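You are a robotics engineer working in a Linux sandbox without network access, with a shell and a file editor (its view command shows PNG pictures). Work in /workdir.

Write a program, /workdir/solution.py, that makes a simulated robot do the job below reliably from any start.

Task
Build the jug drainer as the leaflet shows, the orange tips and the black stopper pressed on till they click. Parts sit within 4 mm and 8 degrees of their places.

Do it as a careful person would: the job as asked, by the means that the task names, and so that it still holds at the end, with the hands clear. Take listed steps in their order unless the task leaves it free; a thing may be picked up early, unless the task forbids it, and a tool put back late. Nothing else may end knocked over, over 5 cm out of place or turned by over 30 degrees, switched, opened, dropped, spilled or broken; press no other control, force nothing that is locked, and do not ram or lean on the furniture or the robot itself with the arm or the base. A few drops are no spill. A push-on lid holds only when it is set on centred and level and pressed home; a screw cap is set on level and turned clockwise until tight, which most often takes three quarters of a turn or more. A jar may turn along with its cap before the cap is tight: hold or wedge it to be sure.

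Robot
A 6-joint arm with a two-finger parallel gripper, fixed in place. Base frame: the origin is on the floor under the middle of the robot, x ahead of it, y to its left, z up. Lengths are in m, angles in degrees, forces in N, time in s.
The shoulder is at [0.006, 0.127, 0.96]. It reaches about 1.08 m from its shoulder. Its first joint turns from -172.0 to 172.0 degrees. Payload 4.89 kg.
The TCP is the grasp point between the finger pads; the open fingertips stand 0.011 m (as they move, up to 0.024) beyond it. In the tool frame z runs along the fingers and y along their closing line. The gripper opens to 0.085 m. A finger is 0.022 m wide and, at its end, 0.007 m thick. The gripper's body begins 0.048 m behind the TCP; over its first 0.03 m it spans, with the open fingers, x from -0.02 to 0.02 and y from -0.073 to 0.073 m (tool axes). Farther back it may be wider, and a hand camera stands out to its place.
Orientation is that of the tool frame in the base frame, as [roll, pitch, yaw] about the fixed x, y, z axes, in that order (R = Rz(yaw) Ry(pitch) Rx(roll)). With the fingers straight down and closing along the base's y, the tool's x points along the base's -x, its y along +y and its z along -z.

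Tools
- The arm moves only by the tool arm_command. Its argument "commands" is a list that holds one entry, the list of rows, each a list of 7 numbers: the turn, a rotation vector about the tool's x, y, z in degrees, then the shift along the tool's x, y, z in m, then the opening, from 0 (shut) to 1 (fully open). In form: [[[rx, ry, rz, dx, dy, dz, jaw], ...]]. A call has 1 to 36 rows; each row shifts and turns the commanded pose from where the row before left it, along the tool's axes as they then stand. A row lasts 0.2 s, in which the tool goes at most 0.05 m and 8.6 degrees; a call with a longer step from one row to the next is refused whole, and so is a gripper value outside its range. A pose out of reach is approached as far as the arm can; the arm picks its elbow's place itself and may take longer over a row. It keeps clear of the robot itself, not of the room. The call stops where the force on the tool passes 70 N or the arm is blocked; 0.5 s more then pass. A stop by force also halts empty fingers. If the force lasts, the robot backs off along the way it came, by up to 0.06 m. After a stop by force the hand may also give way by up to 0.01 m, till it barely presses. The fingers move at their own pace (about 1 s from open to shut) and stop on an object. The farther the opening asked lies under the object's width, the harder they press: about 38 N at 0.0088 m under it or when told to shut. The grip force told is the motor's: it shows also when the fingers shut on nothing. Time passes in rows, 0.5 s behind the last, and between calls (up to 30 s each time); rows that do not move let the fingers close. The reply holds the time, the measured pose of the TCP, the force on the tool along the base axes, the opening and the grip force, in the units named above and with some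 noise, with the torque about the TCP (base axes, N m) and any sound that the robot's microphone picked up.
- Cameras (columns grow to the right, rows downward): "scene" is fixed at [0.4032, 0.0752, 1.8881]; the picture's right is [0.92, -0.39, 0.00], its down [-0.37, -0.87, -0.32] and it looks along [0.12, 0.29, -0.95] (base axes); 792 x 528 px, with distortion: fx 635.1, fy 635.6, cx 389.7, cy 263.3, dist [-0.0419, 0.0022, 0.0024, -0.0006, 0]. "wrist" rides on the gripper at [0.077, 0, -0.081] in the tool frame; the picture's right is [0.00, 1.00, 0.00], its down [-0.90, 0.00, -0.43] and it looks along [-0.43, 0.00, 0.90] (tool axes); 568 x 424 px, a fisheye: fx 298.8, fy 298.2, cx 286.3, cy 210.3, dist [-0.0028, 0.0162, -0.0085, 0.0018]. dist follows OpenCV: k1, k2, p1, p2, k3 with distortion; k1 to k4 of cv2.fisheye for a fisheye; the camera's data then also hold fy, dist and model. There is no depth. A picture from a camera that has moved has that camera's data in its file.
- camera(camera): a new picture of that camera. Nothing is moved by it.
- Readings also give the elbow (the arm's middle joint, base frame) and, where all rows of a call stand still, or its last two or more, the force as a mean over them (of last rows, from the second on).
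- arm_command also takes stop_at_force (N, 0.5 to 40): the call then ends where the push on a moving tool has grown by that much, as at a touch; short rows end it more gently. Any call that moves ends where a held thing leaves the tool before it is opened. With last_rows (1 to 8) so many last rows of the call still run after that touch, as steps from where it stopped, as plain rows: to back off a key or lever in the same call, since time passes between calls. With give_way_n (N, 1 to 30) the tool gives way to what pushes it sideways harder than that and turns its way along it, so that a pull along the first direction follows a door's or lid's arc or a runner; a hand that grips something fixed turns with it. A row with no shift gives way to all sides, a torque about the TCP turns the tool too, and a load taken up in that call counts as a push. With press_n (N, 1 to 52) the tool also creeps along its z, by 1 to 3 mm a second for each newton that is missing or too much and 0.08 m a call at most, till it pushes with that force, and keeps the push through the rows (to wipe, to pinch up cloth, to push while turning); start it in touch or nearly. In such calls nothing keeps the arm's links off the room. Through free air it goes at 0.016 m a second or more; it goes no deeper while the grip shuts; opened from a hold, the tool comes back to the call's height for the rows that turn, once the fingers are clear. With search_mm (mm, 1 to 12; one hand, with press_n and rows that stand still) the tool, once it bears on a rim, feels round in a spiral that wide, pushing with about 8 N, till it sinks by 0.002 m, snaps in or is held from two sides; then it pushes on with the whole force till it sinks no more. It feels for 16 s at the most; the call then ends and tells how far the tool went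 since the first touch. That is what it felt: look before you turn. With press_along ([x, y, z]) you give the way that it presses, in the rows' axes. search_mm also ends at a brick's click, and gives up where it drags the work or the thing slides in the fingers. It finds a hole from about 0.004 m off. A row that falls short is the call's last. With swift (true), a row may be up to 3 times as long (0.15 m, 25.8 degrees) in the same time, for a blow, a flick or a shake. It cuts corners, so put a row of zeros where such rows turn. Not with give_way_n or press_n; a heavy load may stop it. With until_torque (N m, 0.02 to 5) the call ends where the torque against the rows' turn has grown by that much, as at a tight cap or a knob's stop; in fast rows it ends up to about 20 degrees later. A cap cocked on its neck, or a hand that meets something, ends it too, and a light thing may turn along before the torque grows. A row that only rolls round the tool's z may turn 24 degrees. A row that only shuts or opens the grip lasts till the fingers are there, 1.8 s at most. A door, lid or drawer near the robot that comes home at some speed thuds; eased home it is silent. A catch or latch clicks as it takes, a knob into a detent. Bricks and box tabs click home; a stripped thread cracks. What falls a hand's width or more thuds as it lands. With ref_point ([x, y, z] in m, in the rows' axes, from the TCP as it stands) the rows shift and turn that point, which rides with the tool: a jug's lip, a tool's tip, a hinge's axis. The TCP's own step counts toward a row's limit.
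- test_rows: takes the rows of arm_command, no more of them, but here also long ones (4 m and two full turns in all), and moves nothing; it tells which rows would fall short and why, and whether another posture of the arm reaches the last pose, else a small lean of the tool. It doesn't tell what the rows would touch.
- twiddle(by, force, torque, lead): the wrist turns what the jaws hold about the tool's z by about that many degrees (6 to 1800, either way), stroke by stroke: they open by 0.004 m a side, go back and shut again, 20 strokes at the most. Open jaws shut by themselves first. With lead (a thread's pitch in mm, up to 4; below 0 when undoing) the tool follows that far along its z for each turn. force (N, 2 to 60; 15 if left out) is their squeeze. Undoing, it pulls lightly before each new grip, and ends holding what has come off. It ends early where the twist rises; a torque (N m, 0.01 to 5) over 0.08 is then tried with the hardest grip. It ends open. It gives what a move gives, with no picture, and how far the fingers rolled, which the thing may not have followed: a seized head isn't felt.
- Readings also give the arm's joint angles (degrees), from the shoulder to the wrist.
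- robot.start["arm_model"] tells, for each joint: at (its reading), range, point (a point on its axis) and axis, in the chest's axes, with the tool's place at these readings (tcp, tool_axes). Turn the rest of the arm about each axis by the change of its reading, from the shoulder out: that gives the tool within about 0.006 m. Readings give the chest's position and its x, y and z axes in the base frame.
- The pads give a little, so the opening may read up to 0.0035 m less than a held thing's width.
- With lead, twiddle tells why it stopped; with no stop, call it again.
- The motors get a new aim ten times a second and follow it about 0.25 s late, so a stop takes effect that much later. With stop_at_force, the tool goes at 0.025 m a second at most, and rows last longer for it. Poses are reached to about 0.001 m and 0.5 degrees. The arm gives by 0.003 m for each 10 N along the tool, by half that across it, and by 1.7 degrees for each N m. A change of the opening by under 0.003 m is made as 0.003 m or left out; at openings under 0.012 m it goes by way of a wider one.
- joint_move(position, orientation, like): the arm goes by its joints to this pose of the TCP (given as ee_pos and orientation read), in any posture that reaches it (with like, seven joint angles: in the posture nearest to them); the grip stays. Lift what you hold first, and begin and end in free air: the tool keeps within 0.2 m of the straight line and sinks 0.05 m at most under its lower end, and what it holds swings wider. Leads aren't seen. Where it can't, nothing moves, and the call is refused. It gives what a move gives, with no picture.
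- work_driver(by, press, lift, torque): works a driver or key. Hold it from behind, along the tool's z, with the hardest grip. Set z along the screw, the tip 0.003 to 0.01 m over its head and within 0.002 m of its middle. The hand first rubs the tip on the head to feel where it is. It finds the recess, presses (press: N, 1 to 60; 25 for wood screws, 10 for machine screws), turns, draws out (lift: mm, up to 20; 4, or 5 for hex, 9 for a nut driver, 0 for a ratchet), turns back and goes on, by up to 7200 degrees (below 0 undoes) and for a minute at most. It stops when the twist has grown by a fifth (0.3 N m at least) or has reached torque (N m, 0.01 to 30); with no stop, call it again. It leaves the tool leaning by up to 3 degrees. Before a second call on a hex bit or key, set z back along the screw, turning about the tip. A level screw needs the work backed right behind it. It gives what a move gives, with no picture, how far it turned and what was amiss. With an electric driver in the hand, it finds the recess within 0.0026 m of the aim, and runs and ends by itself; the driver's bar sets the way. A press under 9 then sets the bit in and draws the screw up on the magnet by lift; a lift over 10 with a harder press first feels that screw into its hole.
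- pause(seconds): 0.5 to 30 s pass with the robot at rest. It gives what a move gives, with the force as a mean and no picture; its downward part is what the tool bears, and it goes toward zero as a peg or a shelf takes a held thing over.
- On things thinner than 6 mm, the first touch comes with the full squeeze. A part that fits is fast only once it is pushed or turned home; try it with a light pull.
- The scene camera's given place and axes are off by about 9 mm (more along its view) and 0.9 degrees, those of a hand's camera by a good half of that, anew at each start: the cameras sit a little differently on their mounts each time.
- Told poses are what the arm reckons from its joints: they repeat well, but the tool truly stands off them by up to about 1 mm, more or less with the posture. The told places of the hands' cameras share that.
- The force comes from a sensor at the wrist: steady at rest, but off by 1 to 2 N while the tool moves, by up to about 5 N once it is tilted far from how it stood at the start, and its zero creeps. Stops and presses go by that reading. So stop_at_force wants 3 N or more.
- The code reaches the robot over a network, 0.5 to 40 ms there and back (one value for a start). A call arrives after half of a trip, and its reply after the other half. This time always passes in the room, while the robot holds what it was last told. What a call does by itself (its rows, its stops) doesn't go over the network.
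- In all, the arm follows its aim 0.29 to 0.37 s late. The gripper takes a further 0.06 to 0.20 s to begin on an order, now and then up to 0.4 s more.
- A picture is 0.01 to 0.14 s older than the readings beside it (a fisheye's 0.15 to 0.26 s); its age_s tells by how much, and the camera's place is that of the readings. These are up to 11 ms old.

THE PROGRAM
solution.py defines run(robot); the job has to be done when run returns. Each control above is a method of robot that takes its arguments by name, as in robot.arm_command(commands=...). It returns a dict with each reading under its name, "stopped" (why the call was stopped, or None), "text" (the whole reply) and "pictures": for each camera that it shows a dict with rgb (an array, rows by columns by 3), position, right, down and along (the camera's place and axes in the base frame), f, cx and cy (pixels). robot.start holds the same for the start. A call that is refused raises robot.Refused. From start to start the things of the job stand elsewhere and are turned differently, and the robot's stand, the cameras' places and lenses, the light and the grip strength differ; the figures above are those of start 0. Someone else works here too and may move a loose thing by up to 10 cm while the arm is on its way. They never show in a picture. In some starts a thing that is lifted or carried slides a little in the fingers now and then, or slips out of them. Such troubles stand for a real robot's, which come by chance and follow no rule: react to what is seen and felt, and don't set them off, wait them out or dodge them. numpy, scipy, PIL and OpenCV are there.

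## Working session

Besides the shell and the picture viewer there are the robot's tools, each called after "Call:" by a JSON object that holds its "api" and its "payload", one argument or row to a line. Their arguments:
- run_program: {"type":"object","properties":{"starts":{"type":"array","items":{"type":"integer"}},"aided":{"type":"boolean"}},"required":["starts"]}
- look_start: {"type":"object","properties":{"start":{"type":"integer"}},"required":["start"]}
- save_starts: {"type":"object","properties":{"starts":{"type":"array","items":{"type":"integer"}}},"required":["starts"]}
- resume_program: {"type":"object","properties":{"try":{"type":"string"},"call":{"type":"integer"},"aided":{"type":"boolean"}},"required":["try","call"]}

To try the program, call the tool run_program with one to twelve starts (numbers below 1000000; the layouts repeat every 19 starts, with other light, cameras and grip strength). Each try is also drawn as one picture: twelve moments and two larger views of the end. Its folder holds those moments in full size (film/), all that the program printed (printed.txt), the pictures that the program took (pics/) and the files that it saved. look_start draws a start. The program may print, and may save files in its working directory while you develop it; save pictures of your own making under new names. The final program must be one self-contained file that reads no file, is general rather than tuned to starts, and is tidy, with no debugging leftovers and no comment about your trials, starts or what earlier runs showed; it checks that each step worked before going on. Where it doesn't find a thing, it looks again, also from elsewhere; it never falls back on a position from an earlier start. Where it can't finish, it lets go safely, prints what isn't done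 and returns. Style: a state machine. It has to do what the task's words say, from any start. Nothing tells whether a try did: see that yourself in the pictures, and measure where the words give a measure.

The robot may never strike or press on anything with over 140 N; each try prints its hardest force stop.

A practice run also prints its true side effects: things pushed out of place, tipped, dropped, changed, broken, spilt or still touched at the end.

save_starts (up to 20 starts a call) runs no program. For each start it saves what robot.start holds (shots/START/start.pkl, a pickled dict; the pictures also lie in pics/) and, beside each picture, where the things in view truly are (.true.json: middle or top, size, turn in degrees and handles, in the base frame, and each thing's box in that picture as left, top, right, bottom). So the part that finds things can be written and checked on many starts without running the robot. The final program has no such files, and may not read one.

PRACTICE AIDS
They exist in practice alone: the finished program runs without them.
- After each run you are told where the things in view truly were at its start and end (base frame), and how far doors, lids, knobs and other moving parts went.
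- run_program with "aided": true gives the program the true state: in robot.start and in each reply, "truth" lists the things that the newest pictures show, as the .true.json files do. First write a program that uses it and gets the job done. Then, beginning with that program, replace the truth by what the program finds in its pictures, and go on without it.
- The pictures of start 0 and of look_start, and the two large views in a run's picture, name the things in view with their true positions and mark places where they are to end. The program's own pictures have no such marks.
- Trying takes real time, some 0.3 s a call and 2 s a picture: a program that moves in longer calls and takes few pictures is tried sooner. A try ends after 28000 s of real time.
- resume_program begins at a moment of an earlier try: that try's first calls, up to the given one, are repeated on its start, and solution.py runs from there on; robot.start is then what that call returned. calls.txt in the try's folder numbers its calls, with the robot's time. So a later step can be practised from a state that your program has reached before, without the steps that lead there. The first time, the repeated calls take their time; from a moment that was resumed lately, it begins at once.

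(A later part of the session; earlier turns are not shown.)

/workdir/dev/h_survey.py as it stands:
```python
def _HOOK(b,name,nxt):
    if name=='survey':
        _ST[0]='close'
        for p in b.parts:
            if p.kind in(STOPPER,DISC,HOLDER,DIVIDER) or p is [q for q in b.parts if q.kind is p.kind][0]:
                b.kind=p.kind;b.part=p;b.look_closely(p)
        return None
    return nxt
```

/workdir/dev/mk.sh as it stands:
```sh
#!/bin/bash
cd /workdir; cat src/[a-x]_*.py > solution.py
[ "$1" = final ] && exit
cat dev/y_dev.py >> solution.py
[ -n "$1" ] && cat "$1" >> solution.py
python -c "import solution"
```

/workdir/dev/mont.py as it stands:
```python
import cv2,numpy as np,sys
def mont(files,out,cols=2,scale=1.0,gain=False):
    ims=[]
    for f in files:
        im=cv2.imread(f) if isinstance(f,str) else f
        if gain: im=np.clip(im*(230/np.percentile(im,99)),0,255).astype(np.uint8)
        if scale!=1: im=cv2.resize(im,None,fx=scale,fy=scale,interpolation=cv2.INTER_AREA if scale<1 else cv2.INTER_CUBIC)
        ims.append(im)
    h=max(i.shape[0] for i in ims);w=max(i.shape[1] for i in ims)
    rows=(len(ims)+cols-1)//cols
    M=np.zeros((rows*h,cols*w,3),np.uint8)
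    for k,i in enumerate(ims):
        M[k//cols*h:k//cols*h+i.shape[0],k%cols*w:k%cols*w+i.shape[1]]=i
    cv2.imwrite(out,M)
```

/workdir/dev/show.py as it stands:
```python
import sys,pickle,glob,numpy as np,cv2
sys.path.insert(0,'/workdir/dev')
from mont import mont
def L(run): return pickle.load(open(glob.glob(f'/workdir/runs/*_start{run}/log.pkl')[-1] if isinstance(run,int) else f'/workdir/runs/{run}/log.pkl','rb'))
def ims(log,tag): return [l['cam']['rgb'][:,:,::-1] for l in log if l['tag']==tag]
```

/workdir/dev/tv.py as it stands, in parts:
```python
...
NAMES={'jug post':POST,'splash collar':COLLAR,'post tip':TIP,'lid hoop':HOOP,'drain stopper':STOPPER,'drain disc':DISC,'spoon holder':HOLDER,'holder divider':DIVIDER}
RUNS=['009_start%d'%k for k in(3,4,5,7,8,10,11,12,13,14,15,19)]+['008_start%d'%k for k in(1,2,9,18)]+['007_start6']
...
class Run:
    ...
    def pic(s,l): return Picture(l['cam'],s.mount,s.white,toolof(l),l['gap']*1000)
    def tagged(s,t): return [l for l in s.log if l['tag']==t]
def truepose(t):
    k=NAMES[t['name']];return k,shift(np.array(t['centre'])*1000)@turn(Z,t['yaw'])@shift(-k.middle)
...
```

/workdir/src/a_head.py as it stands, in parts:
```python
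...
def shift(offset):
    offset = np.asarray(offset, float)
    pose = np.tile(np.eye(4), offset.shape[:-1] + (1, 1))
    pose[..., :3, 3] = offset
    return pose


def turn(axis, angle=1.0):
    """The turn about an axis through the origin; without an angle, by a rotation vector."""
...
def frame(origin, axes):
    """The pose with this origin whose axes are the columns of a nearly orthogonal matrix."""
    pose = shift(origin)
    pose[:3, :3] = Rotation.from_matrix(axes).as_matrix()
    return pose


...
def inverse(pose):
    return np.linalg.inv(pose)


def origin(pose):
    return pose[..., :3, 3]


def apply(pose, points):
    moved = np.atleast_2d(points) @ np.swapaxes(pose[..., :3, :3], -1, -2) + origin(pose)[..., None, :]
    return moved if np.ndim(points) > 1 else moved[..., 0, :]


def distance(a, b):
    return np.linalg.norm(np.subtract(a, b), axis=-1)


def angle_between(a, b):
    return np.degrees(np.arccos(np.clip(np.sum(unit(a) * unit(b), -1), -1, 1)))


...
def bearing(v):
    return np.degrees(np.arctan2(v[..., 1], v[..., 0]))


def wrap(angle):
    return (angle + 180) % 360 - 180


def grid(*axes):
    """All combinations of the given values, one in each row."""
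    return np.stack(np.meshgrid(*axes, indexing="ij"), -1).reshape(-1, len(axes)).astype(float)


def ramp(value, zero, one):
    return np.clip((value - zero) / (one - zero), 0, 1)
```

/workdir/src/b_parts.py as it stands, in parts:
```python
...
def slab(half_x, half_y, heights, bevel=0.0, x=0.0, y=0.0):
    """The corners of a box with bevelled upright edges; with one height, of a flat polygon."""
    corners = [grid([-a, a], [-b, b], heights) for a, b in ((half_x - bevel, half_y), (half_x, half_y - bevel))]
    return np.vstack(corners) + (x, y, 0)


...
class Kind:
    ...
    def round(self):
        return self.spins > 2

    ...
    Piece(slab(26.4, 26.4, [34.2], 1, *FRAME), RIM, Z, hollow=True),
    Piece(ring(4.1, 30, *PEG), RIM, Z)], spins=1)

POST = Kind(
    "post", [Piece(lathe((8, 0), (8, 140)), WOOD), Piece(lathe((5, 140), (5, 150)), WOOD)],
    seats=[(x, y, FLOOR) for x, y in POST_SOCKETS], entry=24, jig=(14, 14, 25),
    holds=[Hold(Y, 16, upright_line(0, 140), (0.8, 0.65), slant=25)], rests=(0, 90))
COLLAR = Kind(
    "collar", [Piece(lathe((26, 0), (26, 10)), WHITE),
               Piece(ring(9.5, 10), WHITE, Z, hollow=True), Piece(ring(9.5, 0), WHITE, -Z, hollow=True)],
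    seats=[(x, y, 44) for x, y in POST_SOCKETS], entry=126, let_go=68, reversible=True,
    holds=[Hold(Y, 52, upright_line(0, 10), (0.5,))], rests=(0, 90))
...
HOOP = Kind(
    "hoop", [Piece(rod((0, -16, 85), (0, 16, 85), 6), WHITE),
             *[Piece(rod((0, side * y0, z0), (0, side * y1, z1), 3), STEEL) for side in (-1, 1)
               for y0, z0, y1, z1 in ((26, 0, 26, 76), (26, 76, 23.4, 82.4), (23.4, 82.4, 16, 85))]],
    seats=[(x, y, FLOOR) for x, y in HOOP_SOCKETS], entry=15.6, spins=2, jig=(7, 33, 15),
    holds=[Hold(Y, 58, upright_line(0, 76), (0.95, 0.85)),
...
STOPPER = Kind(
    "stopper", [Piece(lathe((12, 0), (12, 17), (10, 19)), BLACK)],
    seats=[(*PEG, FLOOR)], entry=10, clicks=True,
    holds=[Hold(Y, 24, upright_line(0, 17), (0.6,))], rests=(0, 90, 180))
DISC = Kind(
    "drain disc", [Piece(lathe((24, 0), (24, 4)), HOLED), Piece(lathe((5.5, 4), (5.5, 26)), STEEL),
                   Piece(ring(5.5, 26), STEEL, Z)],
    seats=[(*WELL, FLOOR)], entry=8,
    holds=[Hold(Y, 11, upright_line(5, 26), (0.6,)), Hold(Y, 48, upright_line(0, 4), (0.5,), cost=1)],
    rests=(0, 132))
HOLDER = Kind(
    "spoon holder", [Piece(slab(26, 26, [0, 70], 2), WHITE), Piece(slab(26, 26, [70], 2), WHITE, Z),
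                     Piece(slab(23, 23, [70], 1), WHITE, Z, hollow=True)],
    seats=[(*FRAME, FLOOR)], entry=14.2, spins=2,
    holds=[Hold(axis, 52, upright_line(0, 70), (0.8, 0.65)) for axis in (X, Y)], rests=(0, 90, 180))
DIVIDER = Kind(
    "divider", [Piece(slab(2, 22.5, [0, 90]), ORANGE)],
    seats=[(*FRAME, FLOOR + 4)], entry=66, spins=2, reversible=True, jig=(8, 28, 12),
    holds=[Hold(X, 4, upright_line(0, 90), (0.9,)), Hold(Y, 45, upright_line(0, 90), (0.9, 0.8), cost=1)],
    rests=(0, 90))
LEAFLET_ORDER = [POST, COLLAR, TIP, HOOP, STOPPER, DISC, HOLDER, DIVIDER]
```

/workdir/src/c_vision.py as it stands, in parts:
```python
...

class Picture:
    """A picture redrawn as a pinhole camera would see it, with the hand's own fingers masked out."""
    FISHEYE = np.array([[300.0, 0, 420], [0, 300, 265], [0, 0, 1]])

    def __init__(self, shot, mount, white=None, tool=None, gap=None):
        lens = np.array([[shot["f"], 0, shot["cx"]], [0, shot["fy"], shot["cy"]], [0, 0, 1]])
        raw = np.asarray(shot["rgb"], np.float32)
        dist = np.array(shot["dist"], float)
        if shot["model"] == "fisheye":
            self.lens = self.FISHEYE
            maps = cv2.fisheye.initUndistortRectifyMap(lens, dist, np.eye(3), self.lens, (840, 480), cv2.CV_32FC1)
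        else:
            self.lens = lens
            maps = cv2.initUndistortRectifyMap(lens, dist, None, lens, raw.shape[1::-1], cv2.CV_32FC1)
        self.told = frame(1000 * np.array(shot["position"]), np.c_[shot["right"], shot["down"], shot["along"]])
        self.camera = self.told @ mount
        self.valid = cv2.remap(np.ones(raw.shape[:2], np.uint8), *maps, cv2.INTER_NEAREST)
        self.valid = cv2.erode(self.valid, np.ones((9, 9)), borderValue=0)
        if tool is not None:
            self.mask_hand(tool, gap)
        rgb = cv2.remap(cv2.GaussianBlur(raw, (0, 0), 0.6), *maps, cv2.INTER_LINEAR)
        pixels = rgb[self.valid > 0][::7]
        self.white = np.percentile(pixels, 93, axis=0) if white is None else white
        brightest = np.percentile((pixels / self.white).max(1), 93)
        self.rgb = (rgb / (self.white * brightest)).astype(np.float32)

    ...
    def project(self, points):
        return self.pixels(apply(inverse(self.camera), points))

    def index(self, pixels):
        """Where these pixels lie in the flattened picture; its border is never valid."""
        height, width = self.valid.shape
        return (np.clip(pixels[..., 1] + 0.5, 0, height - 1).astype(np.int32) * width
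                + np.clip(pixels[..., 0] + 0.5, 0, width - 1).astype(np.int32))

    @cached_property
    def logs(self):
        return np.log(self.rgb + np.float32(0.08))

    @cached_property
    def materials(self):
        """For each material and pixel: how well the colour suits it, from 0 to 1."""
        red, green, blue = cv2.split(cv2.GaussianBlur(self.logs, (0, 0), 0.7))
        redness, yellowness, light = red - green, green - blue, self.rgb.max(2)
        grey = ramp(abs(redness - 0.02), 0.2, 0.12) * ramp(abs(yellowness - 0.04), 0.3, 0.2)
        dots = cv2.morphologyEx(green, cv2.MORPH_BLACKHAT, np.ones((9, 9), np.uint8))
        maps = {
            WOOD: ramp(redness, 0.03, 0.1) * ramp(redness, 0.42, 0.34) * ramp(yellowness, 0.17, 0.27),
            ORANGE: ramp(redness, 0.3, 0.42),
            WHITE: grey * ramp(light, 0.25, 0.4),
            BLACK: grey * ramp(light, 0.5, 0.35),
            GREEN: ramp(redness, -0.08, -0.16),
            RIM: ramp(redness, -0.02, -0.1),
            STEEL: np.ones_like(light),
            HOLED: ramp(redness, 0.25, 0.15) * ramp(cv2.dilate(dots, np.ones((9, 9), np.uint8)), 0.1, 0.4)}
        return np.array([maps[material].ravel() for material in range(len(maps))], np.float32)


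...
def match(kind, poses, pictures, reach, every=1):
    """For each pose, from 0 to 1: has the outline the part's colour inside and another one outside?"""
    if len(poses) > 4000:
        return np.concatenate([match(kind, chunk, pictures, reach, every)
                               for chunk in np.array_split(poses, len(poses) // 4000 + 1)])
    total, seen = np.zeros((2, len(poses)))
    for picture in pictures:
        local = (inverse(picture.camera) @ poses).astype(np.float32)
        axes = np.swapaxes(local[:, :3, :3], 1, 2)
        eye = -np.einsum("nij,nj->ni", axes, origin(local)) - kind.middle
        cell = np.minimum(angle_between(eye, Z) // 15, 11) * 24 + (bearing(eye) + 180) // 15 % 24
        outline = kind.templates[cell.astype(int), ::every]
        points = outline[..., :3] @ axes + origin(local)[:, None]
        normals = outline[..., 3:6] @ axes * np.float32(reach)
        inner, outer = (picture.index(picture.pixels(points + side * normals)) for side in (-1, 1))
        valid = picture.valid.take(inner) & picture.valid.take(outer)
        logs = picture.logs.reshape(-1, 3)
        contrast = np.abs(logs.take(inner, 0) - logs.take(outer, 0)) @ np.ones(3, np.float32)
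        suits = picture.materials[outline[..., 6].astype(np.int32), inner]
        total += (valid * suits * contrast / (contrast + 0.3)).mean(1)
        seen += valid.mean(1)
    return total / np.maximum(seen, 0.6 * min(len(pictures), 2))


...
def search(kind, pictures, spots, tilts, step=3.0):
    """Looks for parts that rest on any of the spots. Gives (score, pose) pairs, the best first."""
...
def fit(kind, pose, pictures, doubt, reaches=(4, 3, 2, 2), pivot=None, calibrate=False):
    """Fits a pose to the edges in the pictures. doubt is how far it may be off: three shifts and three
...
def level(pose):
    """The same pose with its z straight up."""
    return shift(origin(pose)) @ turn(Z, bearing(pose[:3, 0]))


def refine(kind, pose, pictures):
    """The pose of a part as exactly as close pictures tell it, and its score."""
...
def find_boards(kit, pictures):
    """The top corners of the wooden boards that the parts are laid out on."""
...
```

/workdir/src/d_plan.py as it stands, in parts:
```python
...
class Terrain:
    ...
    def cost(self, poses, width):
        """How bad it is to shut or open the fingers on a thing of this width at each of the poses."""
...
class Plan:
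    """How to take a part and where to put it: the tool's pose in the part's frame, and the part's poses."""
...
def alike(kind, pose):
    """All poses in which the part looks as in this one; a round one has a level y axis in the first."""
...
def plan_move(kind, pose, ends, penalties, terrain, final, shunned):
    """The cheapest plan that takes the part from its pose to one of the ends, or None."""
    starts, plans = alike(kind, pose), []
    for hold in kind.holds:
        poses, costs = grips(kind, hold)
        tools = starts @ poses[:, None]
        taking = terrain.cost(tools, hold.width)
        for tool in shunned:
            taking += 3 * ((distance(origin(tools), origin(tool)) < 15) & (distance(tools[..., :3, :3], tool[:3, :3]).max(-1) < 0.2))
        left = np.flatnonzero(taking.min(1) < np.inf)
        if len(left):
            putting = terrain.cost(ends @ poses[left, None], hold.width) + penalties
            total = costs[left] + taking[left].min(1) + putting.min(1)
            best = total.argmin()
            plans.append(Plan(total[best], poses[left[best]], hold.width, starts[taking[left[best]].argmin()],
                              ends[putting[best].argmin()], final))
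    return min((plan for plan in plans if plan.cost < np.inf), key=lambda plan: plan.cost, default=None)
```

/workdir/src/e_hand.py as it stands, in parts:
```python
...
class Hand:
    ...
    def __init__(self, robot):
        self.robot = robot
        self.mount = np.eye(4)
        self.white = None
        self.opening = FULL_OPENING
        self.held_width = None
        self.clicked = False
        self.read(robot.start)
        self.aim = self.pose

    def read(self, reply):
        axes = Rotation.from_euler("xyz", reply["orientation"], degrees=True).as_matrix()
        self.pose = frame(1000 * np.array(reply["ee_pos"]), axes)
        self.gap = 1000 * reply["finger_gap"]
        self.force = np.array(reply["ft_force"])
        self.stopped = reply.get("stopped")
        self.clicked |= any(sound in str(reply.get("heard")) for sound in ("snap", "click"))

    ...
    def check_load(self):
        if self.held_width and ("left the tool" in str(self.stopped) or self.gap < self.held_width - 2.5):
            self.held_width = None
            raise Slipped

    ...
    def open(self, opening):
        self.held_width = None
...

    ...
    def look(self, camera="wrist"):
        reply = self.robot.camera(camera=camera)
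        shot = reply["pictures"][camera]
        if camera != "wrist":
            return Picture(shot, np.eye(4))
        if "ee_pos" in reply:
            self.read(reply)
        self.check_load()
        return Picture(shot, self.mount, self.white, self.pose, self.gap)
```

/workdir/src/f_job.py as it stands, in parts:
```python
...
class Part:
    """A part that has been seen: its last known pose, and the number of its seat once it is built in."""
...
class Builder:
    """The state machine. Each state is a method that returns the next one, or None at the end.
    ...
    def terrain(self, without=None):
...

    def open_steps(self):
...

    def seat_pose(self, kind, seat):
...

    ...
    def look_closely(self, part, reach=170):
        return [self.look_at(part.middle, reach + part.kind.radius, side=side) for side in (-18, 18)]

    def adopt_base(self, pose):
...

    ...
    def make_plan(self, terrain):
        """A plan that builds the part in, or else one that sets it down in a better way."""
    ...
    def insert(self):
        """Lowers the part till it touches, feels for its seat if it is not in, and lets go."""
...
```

```bash
cd /workdir; sed -i 's/    Piece(ring(4.1, 30, \*PEG), RIM, Z)\], spins=1)/    Piece(lathe((4.1, FLOOR), (4.1, 30)) + (*PEG, 0), GREEN)], spins=1)/' src/b_parts.py; grep -n "PEG" src/b_parts.py
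cat > dev/t5.py <<'E'
exec(open('/workdir/dev/tv.py').read())
import json
def setup(k):
    s=pickle.load(open(f'/workdir/shots/{k}/start.pkl','rb'))
    tr=[(lambda j:j['things'] if isinstance(j,dict) else j)(json.load(open(f))) for f in glob.glob(f'/workdir/shots/{k}/pics/*scene*.true.json')][0]
    b=Builder(type('R',(),dict(start=s)));t=[t for t in tr if t['name']=='jug drainer base'][0]
    b.adopt_base(shift(np.array(t['centre'])*1000-22*Z)@turn(Z,t['yaw']))
    for t in tr:
        if t['name'] in NAMES: b.parts.append(Part(*truepose(t)))
    for p in b.parts:
        if p.kind.jig: b.jigs.append(apply(level(p.pose), slab(*p.kind.jig[:2], [0, p.kind.jig[2]])))
    for kind,hx in((COLLAR,130),(HOOP,0)):
        m=np.mean([p.middle for p in b.parts if p.kind is kind],0)*(1,1,0)+710*Z
        b.boards.append(apply(shift(m)@turn(Z,-45),slab(130,100,[9],0,0 if hx else 50,0 if hx else 45)))
    b.parts.append(Part(STOPPER,b.kit@shift((520,-60,0))))
    return b
def desc(b,p):
    if p is None: return 'NONE'
    def d(T): return 'head %4.0f lean %3.0f'%(wrap(bearing(np.cross(Z,T[:3,1])*-1)-bearing(b.kit[:3,1])),np.degrees(np.arcsin(-T[2,0])))
    return 'cost %.1f %s w %2d | %s -> %s | tcp %s endtilt %.0f'%(p.cost,'seat' if p.final else 'park',p.width,d(p.start@p.grip),d(p.end@p.grip),origin(p.grip).round(),angle_between(p.end[:3,2],Z))
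if __name__=='__main__':
    b=setup(int(sys.argv[1]))
    for kind,seat in b.open_steps():
        b.kind,b.seat=kind,seat;loose=[p for p in b.parts if p.kind is kind and p.seat is None]
        b.part=min(loose,key=lambda p:distance(p.middle,origin(b.base)));t=time.time()
        p=b.make_plan(b.terrain(b.part));print(kind.name.ljust(12),desc(b,p),'%.1fs'%(time.time()-t))
        b.part.pose=b.seat_pose(kind,seat);b.part.seat=seat
E
python dev/t5.py 0; dev/mk.sh dev/h_survey.py
```

```text
143:WELL, FRAME, PEG = (-12, -54), (76, -54), (148, -54)
152:    Piece(lathe((4.1, FLOOR), (4.1, 30)) + (*PEG, 0), GREEN)], spins=1)
176:    seats=[(*PEG, FLOOR)], entry=10, clicks=True,
post         cost 0.3 seat w 16 | head   18 lean  15 -> head  -15 lean  15 | tcp [ -2.   0. 118.] endtilt 0 0.8s
post         cost 0.3 seat w 16 | head   18 lean  15 -> head    0 lean  15 | tcp [ -2.   0. 118.] endtilt 0 0.5s
post         cost 0.3 seat w 16 | head   33 lean  15 -> head   15 lean  15 | tcp [ -2.   0. 118.] endtilt 0 0.4s
collar       cost 0.8 seat w 52 | head   18 lean  -0 -> head  -15 lean  -0 | tcp [ 0.  0. 23.] endtilt 0 0.2s
collar       cost 0.8 seat w 52 | head   33 lean  -0 -> head    0 lean  -0 | tcp [ 0.  0. 23.] endtilt 0 0.1s
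collar       cost 0.8 seat w 52 | head   33 lean  -0 -> head   15 lean  -0 | tcp [ 0.  0. 23.] endtilt 0 0.1s
orange tip   cost 0.6 seat w 24 | head   18 lean  -0 -> head  -15 lean  -0 | tcp [ 0.  0. 25.] endtilt 0 0.2s
orange tip   cost 0.6 seat w 24 | head   33 lean  -0 -> head    0 lean  -0 | tcp [ 0.  0. 25.] endtilt 0 0.1s
orange tip   cost 0.6 seat w 24 | head   33 lean  -0 -> head   15 lean  -0 | tcp [ 0.  0. 25.] endtilt 0 0.1s
hoop         cost 0.2 seat w 58 | head  -95 lean  -0 -> head   90 lean  -0 | tcp [ 0.  0. 74.] endtilt 0 0.4s
hoop         cost 0.2 seat w 58 | head  -95 lean  -0 -> head   90 lean  -0 | tcp [ 0.  0. 74.] endtilt 0 0.1s
hoop         cost 0.2 seat w 58 | head  -95 lean  -0 -> head   90 lean  -0 | tcp [ 0.  0. 74.] endtilt 0 0.1s
stopper      cost 0.5 seat w 24 | head  -45 lean  -0 -> head  -60 lean  -0 | tcp [ 0.  0. 25.] endtilt 0 0.2s
drain disc   cost 0.3 seat w 11 | head  -43 lean  -0 -> head   60 lean  -0 | tcp [ 0.  0. 30.] endtilt 0 0.4s
spoon holder cost 0.1 seat w 52 | head  -95 lean  -0 -> head    0 lean  -0 | tcp [ 0.  0. 59.] endtilt 0 0.2s
divider      cost 0.2 seat w  4 | head   -5 lean  -0 -> head    0 lean  -0 | tcp [ 0.  0. 92.] endtilt 0 0.2s
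```

```bash
cd /workdir; python - <<'E'
s=open('src/d_plan.py').read()
a=s.index("            putting = terrain.cost(ends");b=s.index("    return min((plan for plan in plans")
s=s[:a]+'''            putting = terrain.cost(ends @ poses[left, None], hold.width) + penalties
            total = costs[left, None, None] + taking[left, :, None] + putting[:, None] + turning
            grip, start, end = best = np.unravel_index(total.argmin(), total.shape)
            plans.append(Plan(total[best], poses[left[grip]], hold.width, starts[start], ends[end], final))
'''+s[b:]
s=s.replace('''    starts, plans = alike(kind, pose), []
''','''    starts, plans = alike(kind, pose), []
    turning = (3 - np.einsum("aij,bij->ab", starts[:, :3, :3], ends[:, :3, :3])) / 12
''')
open('src/d_plan.py','w').write(s)
E
python dev/t5.py 8 | tail -7; dev/mk.sh dev/h_survey.py
```

```text
hoop         cost 0.2 seat w 58 | head  -90 lean  -0 -> head  -90 lean  -0 | tcp [ 0.  0. 74.] endtilt 0 0.4s
hoop         cost 0.2 seat w 58 | head  -90 lean  -0 -> head  -90 lean  -0 | tcp [ 0.  0. 74.] endtilt 0 0.1s
hoop         cost 0.2 seat w 58 | head  -90 lean  -0 -> head  -90 lean  -0 | tcp [ 0.  0. 74.] endtilt 0 0.1s
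stopper      cost 0.5 seat w 24 | head  -45 lean  -0 -> head  -60 lean  -0 | tcp [ 0.  0. 25.] endtilt 0 0.2s
drain disc   cost 0.3 seat w 11 | head  -50 lean  -0 -> head  -60 lean  -0 | tcp [ 0.  0. 30.] endtilt 0 0.3s
spoon holder cost 0.2 seat w 52 | head  -90 lean  -0 -> head    0 lean  -0 | tcp [ 0.  0. 59.] endtilt 0 0.2s
divider      cost 0.2 seat w  4 | head    0 lean  -0 -> head    0 lean  -0 | tcp [ 0.  0. 92.] endtilt 0 0.2s
```

Call:
{"api": "run_program", "payload": {
  "starts": [3],
  "aided": true
}}

```text
start 3: the program ran to its end; ended at 134 s after 71 calls; force stops 0; side effects: none; picture: runs/011_start3/film.png
truly, at the start (base frame, m): jug drainer base middle [0.373, 0.435, 0.732], turned -40.0 degrees; jug post middle [0.109, 0.812, 0.794], turned -143.0 degrees; splash collar middle [0.053, 0.77, 0.724], turned -143.0 degrees; lid hoop middle [0.594, 0.156, 0.764], turned 135.0 degrees; jug post middle [0.161, 0.743, 0.794], turned -143.0 degrees; splash collar middle [0.105, 0.701, 0.724], turned -143.0 degrees; lid hoop middle [0.552, 0.198, 0.764], turned 135.0 degrees; jug post middle [0.213, 0.675, 0.794], turned -143.0 degrees; splash collar middle [0.157, 0.633, 0.724], turned -143.0 degrees; lid hoop middle [0.509, 0.24, 0.764], turned 135.0 degrees; drain disc middle [0.687, 0.067, 0.728], turned 177.0 degrees; spoon holder middle [0.593, 0.307, 0.754], turned 45.0 degrees; holder divider middle [0.657, 0.243, 0.764], turned 135.0 degrees; post tip middle [-0.006, 0.725, 0.73], turned -143.0 degrees; post tip middle [0.046, 0.657, 0.73], turned -143.0 degrees; post tip middle [0.098, 0.588, 0.73], turned -143.0 degrees
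truly, at the end (base frame, m): jug drainer base middle [0.373, 0.435, 0.732], turned -40.0 degrees; jug post middle [0.109, 0.812, 0.794], turned -143.0 degrees; splash collar middle [0.053, 0.77, 0.724], turned -143.0 degrees; lid hoop middle [0.594, 0.156, 0.764], turned 135.0 degrees; jug post middle [0.161, 0.743, 0.794], turned -143.0 degrees; splash collar middle [0.105, 0.701, 0.724], turned -143.0 degrees; lid hoop middle [0.552, 0.198, 0.764], turned 135.0 degrees; jug post middle [0.213, 0.675, 0.794], turned -143.0 degrees; splash collar middle [0.157, 0.633, 0.724], turned -143.0 degrees; drain disc middle [0.687, 0.067, 0.728], turned 177.0 degrees; spoon holder middle [0.593, 0.307, 0.754], turned 45.0 degrees; holder divider middle [0.657, 0.243, 0.764], turned 135.0 degrees; post tip middle [-0.006, 0.725, 0.73], turned -143.0 degrees; post tip middle [0.046, 0.657, 0.73], turned -143.0 degrees; post tip middle [0.098, 0.588, 0.73], turned -143.0 degrees; drain stopper middle [0.819, 0.096, 0.72], turned -133.0 degrees
```

```bash
cd /workdir; cat runs/011_start3/o.txt; python -c "
import sys;sys.path.insert(0,'dev')
from show import *
l=L('011_start3');print(l[3]['keys'])
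mont([cv2.imdecode(x['cam']['png'],1)[:,:,::-1] for x in l if x['tag'] in('survey','close')],'view/a.png',5,.6,True)"
```

```text
FIND_BASE call 0 t=0  None
CALIBRATE call 7 t=8  None
   mount [ 5.1 -0.9  2.2] [ 0.2 -0.4 -0.1] base [372.7 435.3 708.8]
SURVEY call 15 t=24  None
     collar [-375.2   35.1   14.9] tilt 11
     collar [-459.    54.4   16.5] tilt 11
     collar [-292.3   14.5   16.2] tilt 9
     orange tip [-392.6  -37.4   21. ] tilt 4
     orange tip [-308.9  -57.4   22.3] tilt 5
     orange tip [-476.5  -17.3   20.2] tilt 4
     spoon holder [251.7  43.   41.3] tilt 1
     post [-443.5  123.5   84. ] tilt 0
     post [-276.    82.    77.8] tilt 2
     post [-359.8  100.8   88.3] tilt 3
     divider [341.4  32.9  54. ] tilt 4
     hoop [231.5 -62.2  56.7] tilt 2
     hoop [287.1 -67.8  56.5] tilt 3
     hoop [350.2 -72.7  57.7] tilt 2
     stopper [561.   23.8  10.3] tilt 8
     drain disc [435.  160.   10.9] tilt 28
   cpu 23
   lag [0.5 1.2 1.2] 40.0
   lag [0.2 0.9 1.3] 25
   lag [ 0.8  1.7 -0.3] 40.0
   lag [ 1.   1.4 -0.3] 40.0
   lag [ 0.7  0.7 -1.1] 40.0
   lag [ 0.9  1.  -0.8] 40.0['stopped', 'text', 'taken', 'truth', 'pictures']
```

View /workdir/view/a.png

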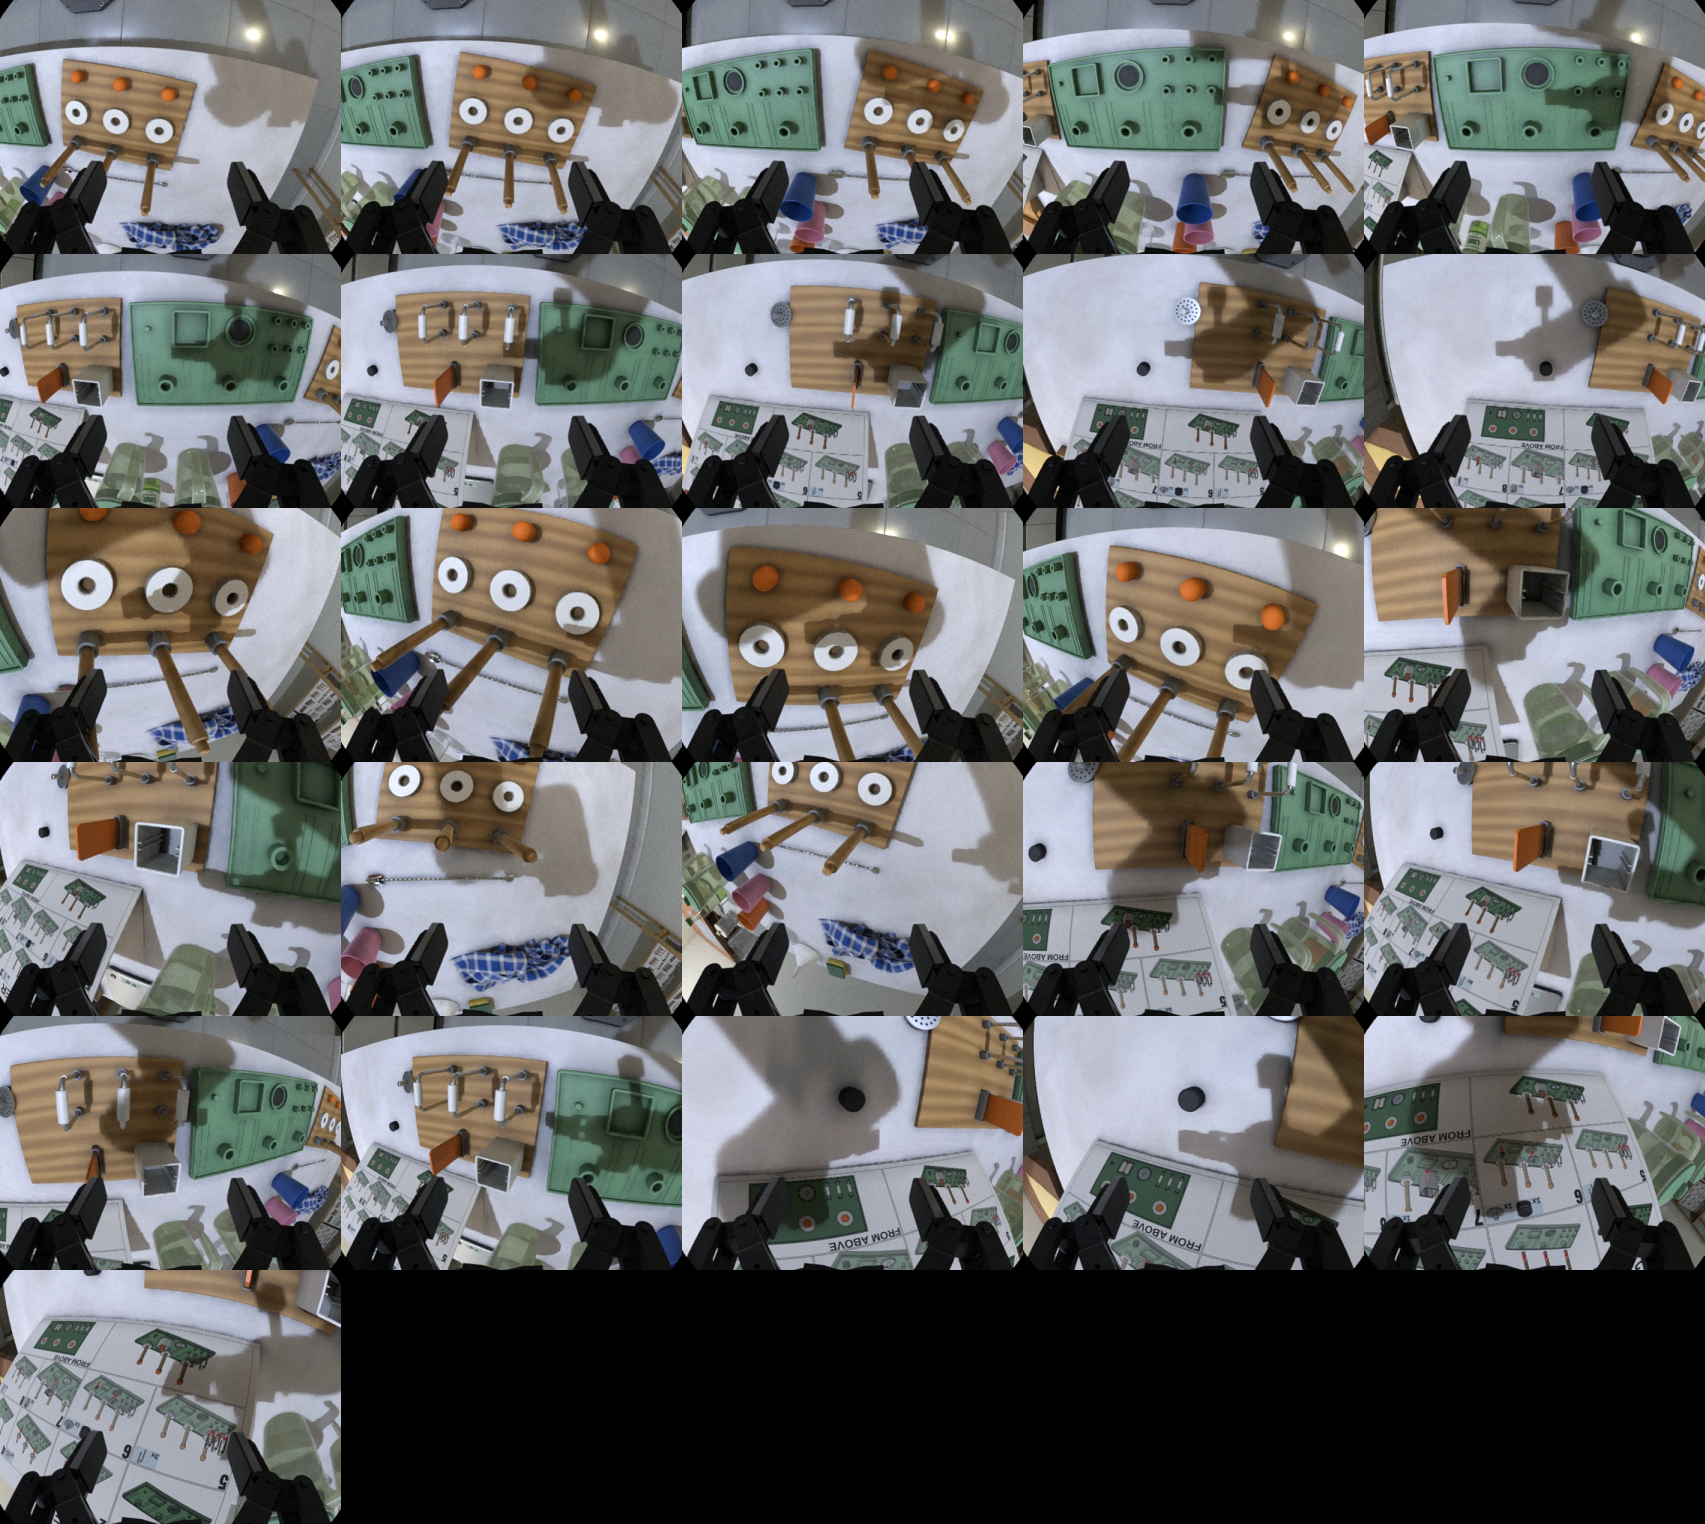

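```bash
cd /workdir; python - <<'E'
s=open('src/c_vision.py').read()
s=s.replace('''        dots = cv2.morphologyEx(green, cv2.MORPH_BLACKHAT, np.ones((9, 9), np.uint8))
''','')
s=s.replace('HOLED: ramp(redness, 0.25, 0.15) * ramp(cv2.dilate(dots, np.ones((9, 9), np.uint8)), 0.1, 0.4)}','HOLED: ramp(abs(redness), 0.22, 0.14) * ramp(self.dots(), 0.04, 0.16)}')
s=s.replace('''    @cached_property
    def materials''','''    def dots(self):
        """For each pixel: how dark the darkest small round dot near it is."""
        light = self.logs.mean(2)
        layers = []
        for radius in (3, 5, 7):
            circle = cv2.circle(np.zeros((2 * radius + 1,) * 2, np.uint8), (radius, radius), radius, 1)
            depth = cv2.erode(light, circle) - cv2.GaussianBlur(light, (0, 0), radius / 5)
            layers.append(cv2.dilate(depth, cv2.getStructuringElement(cv2.MORPH_ELLIPSE, (4 * radius + 1,) * 2)))
        return np.max(layers, 0)

    @cached_property
    def materials''')
s=s.replace('suits * contrast / (contrast + 0.3)','suits * contrast ** 2 / (contrast ** 2 + 0.09)')
open('src/c_vision.py','w').write(s)
s=open('src/e_hand.py').read()
s=s.replace('''        reply = self.robot.camera(camera=camera)
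        shot = reply["pictures"][camera]
''','''        shot = self.robot.camera(camera=camera)["pictures"][camera]
''').replace('''        if "ee_pos" in reply:
            self.read(reply)
        self.check_load()
''','''        self.pose = told_pose(shot) @ inverse(self.bracket)
''').replace('''        self.aim = self.pose

    def read''','''        self.aim = self.pose
        self.bracket = inverse(self.pose) @ told_pose(robot.start["pictures"]["wrist"])

    def read''')
open('src/e_hand.py','w').write(s)
s=open('src/c_vision.py').read()
s=s.replace('''frame(1000 * np.array(shot["position"]), np.c_[shot["right"], shot["down"], shot["along"]])''','told_pose(shot)')
s=s.replace('''class Picture:''','''def told_pose(shot):
    return frame(1000 * np.array(shot["position"]), np.c_[shot["right"], shot["down"], shot["along"]])


class Picture:''')
open('src/c_vision.py','w').write(s)
s=open('src/f_job.py').read()
s=s.replace("reach + part.kind.radius, side=side)","reach + part.kind.radius, lean=15, side=side)")
open('src/f_job.py','w').write(s)
E
cat > dev/t3.py <<'E'
exec(open('/workdir/dev/tv.py').read())
for name in RUNS[int(sys.argv[1])::2]:
    r=Run(name);line=name[4:].ljust(8);t0=time.time()
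    for tag,kinds,xs in[('left',[POST],(-560,-190)),('right',[HOOP,DISC,HOLDER,DIVIDER],(190,660))]:
        ls=r.tagged(tag)[:2]
        if len(ls)<2: continue
        ps=[r.pic(l) for l in ls];spots=apply(r.base,grid(np.arange(*xs,3),np.arange(-190,150,3),[6]))
        for k in kinds:
            f=search(k,ps,spots,[0])
            tr=np.array([np.array(t['centre'])*1000 for l in r.log for t in l['truth'] if NAMES.get(t['name']) is k])
            d=np.array([distance(tr,apply(T,k.middle)).min() for s,T in f]);sc=np.array([s for s,T in f])
            good=[];
            for (s,T),e in zip(f,d):
                if e<14 and all(distance(origin(T),origin(U))>30 for _,U in good): good.append((s,T))
            line+=' %s: %s / %d |'%(k.name[-6:],','.join('%d'%(100*s) for s,_ in good[:len(k.seats)]),100*sc[d>30].max(initial=0))
    print(line,flush=True)
E
export OMP_NUM_THREADS=1 OPENBLAS_NUM_THREADS=1; python dev/t3.py 0 > /tmp/o0 & python dev/t3.py 1 > /tmp/o1; wait; cat /tmp/o0 /tmp/o1
```

```text
start3   post: 73,70,68 / 60 | hoop: 86,81,74 / 72 | n disc: 61 / 41 | holder: 78 / 51 | ivider: 52 / 29 |
start5   post: 77,76,74 / 61 | hoop: 86,81,80 / 63 | n disc: 86 / 36 | holder: 78 / 48 | ivider: 56 / 28 |
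start8   post: 70,57,57 / 55 | hoop: 84,83,83 / 65 | n disc: 50 / 37 | holder: 79 / 49 | ivider: 48 / 27 |
start11  post: 72,72,68 / 53 | hoop: 81,80,74 / 67 | n disc: 42 / 35 | holder: 77 / 47 | ivider: 53 / 34 |
start13  post: 75,72,69 / 56 | hoop: 87,83,78 / 67 | n disc: 77 / 35 | holder: 83 / 53 | ivider: 63 / 28 |
start15  post: 64,56,53 / 49 | hoop: 86,79,77 / 60 | n disc: 38 / 35 | holder: 74 / 49 | ivider: 47 / 27 |
start1   post: 76,75,71 / 80 | hoop: 88,81,75 / 71 | n disc: 48 / 38 | holder: 78 / 53 | ivider: 59 / 30 |
start9   post: 71,68,65 / 52 | hoop: 90,84,81 / 69 | n disc: 54 / 38 | holder: 74 / 49 | ivider: 55 / 28 |
start6   post: 81,80,74 / 79 | hoop: 84,82,82 / 69 | n disc: 87 / 36 | holder: 74 / 64 | ivider: 56 / 32 |
start4   post: 72,72,72 / 78 | hoop: 87,84,80 / 64 | n disc: 55 / 33 | holder: 80 / 44 | ivider: 49 / 26 |
start7   post: 75,70,67 / 63 | hoop: 85,85,79 / 69 | n disc: 56 / 40 | holder: 78 / 50 | ivider: 44 / 23 |
start10  post: 67,60,53 / 67 | hoop: 86,75,74 / 62 | n disc: 37 / 38 | holder: 76 / 46 | ivider: 46 / 26 |
start12  post: 75,69,63 / 62 | hoop: 85,84,84 / 73 | n disc: 55 / 41 | holder: 79 / 53 | ivider: 48 / 3 |
start14  post: 71,71,68 / 53 | hoop: 84,80,77 / 66 | n disc: 63 / 38 | holder: 79 / 61 | ivider: 49 / 30 |
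start19  post: 72,67,62 / 62 | hoop: 84,77,75 / 74 | n disc: 56 / 40 | holder: 78 / 51 | ivider: 48 / 29 |
start2   post: 69,67,65 / 51 | hoop: 84,82,78 / 82 | n disc: 48 / 40 | holder: 74 / 45 | ivider: 49 / 30 |
start18  post: 63,59,55 / 57 | hoop: 85,82,80 / 62 | n disc: 42 / 37 | holder: 78 / 50 | ivider: 46 / 31 |
```

```bash
cd /workdir; cat >> dev/tv.py <<'E'
class Run2:
    def __init__(s,name):
        s.log=L(name);s.name=name;l=[l for l in s.log if l['tag']=='survey'][0];s.mount=l['mount'];s.white=l['white'];s.base=l['base']
        s.truth0={}
    def shot(s,l): c=dict(l['cam']);c['rgb']=cv2.imdecode(c['png'],1);return c
    def pic(s,l): return Picture(s.shot(l),s.mount,s.white,l['tool'],l['gap'])
    def tagged(s,t,kind=None): return [l for l in s.log if l['tag']==t and (kind is None or l['kind']==kind)]
    def builder(s):
        b=Builder.__new__(Builder);b.boards,b.jigs,b.parts,b.phantoms,b.shunned=[],[],[],[],[];b.part=None;b.adopt_base(s.base);return b
KINDS={k.name:k for k in LEAFLET_ORDER}
E
cat > dev/t6.py <<'E'
exec(open('/workdir/dev/tv.py').read())
for name in sys.argv[1:]:
    r=Run2(name);ls=r.tagged('survey')[:10];ps=[r.pic(l) for l in ls];b=r.builder();b.boards=find_boards(b.kit,ps);t0=time.time()
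    spots=b.terrain().spots(grid(np.arange(-660,720,3),np.arange(-200,170,3)));line=name[4:].ljust(8)+str([[int(distance(c[i],c[i+1])) for i in(0,1)] for c in b.boards])
    for k in LEAFLET_ORDER:
        f=search(k,ps,spots,[0]);tr=np.array([np.array(t['centre'])*1000 for l in r.log if l['tag'] in('survey','close','calibrate') for t in l['truth'] if NAMES.get(t['name']) is k])
        if len(tr)==0: tr=apply(f[0][1],k.middle)[None]
        d=np.array([distance(tr,apply(T,k.middle)).min() for s,T in f]);sc=np.array([s for s,T in f]);good=[]
        for (s,T),e in zip(f,d):
            if e<14 and all(distance(origin(T),origin(U))>30 for _,U in good): good.append((s,T))
        w=np.where(d>30)[0][:1]
        line+=' %s %s/%d%s'%(k.name[-4:],','.join('%d'%(100*s) for s,_ in good[:len(k.seats)]),100*sc[d>30].max(initial=0),'@%d,%d'%tuple(origin(inverse(b.kit)@f[w[0]][1])[:2]) if len(w) and (not good or sc[w[0]]>good[-1][0]-.12) else '')
    print(line,'%.0fs'%(time.time()-t0),flush=True)
E
python dev/t6.py 011_start3
```

```text
start3  [[258, 195], [260, 198]] post 71,70,65/53 llar 96,96,96/60  tip 89,88,86/31 hoop 89,87,85/65 pper 99/60 disc 70/44 lder 81/50 ider 59/30 23s
```

```bash
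cd /workdir; cat > dev/t7.py <<'E'
exec(open('/workdir/dev/tv.py').read())
def ortho(p,T,z,h=34,res=.25):
    a=np.arange(-h,h,res);px=p.project(apply(T,grid(a,a,[z]))).reshape(len(a),len(a),2).astype(np.float32)
    return np.clip(cv2.remap(p.rgb,px,None,cv2.INTER_CUBIC)[:,:,::-1]*215,0,255).astype(np.uint8).transpose(1,0,2)
ims=[]
r=Run2('011_start3');ls=r.tagged('close','spoon holder');ps=[r.pic(l) for l in ls]
T,s=refine(HOLDER,ls[0]['pose'],ps);print(s,origin(T));ims+=[ortho(p,T,70) for p in ps]
for n in RUNS[:5]:
    r=Run(n)
    for tag in('holder pre','holder after'):
        l=r.tagged(tag)[0];p=r.pic(l);k,T=truepose([t for t in l['truth'] if t['name']=='spoon holder'][0]);T=fit(k,T,[p],[2,2,.5,.3,.3,1]);ims.append(ortho(p,T,70))
mont(ims,'view/a.png',6)
E
python dev/t7.py
```

```text
0.7833684682846069 [592.93 307.57 719.53]
```

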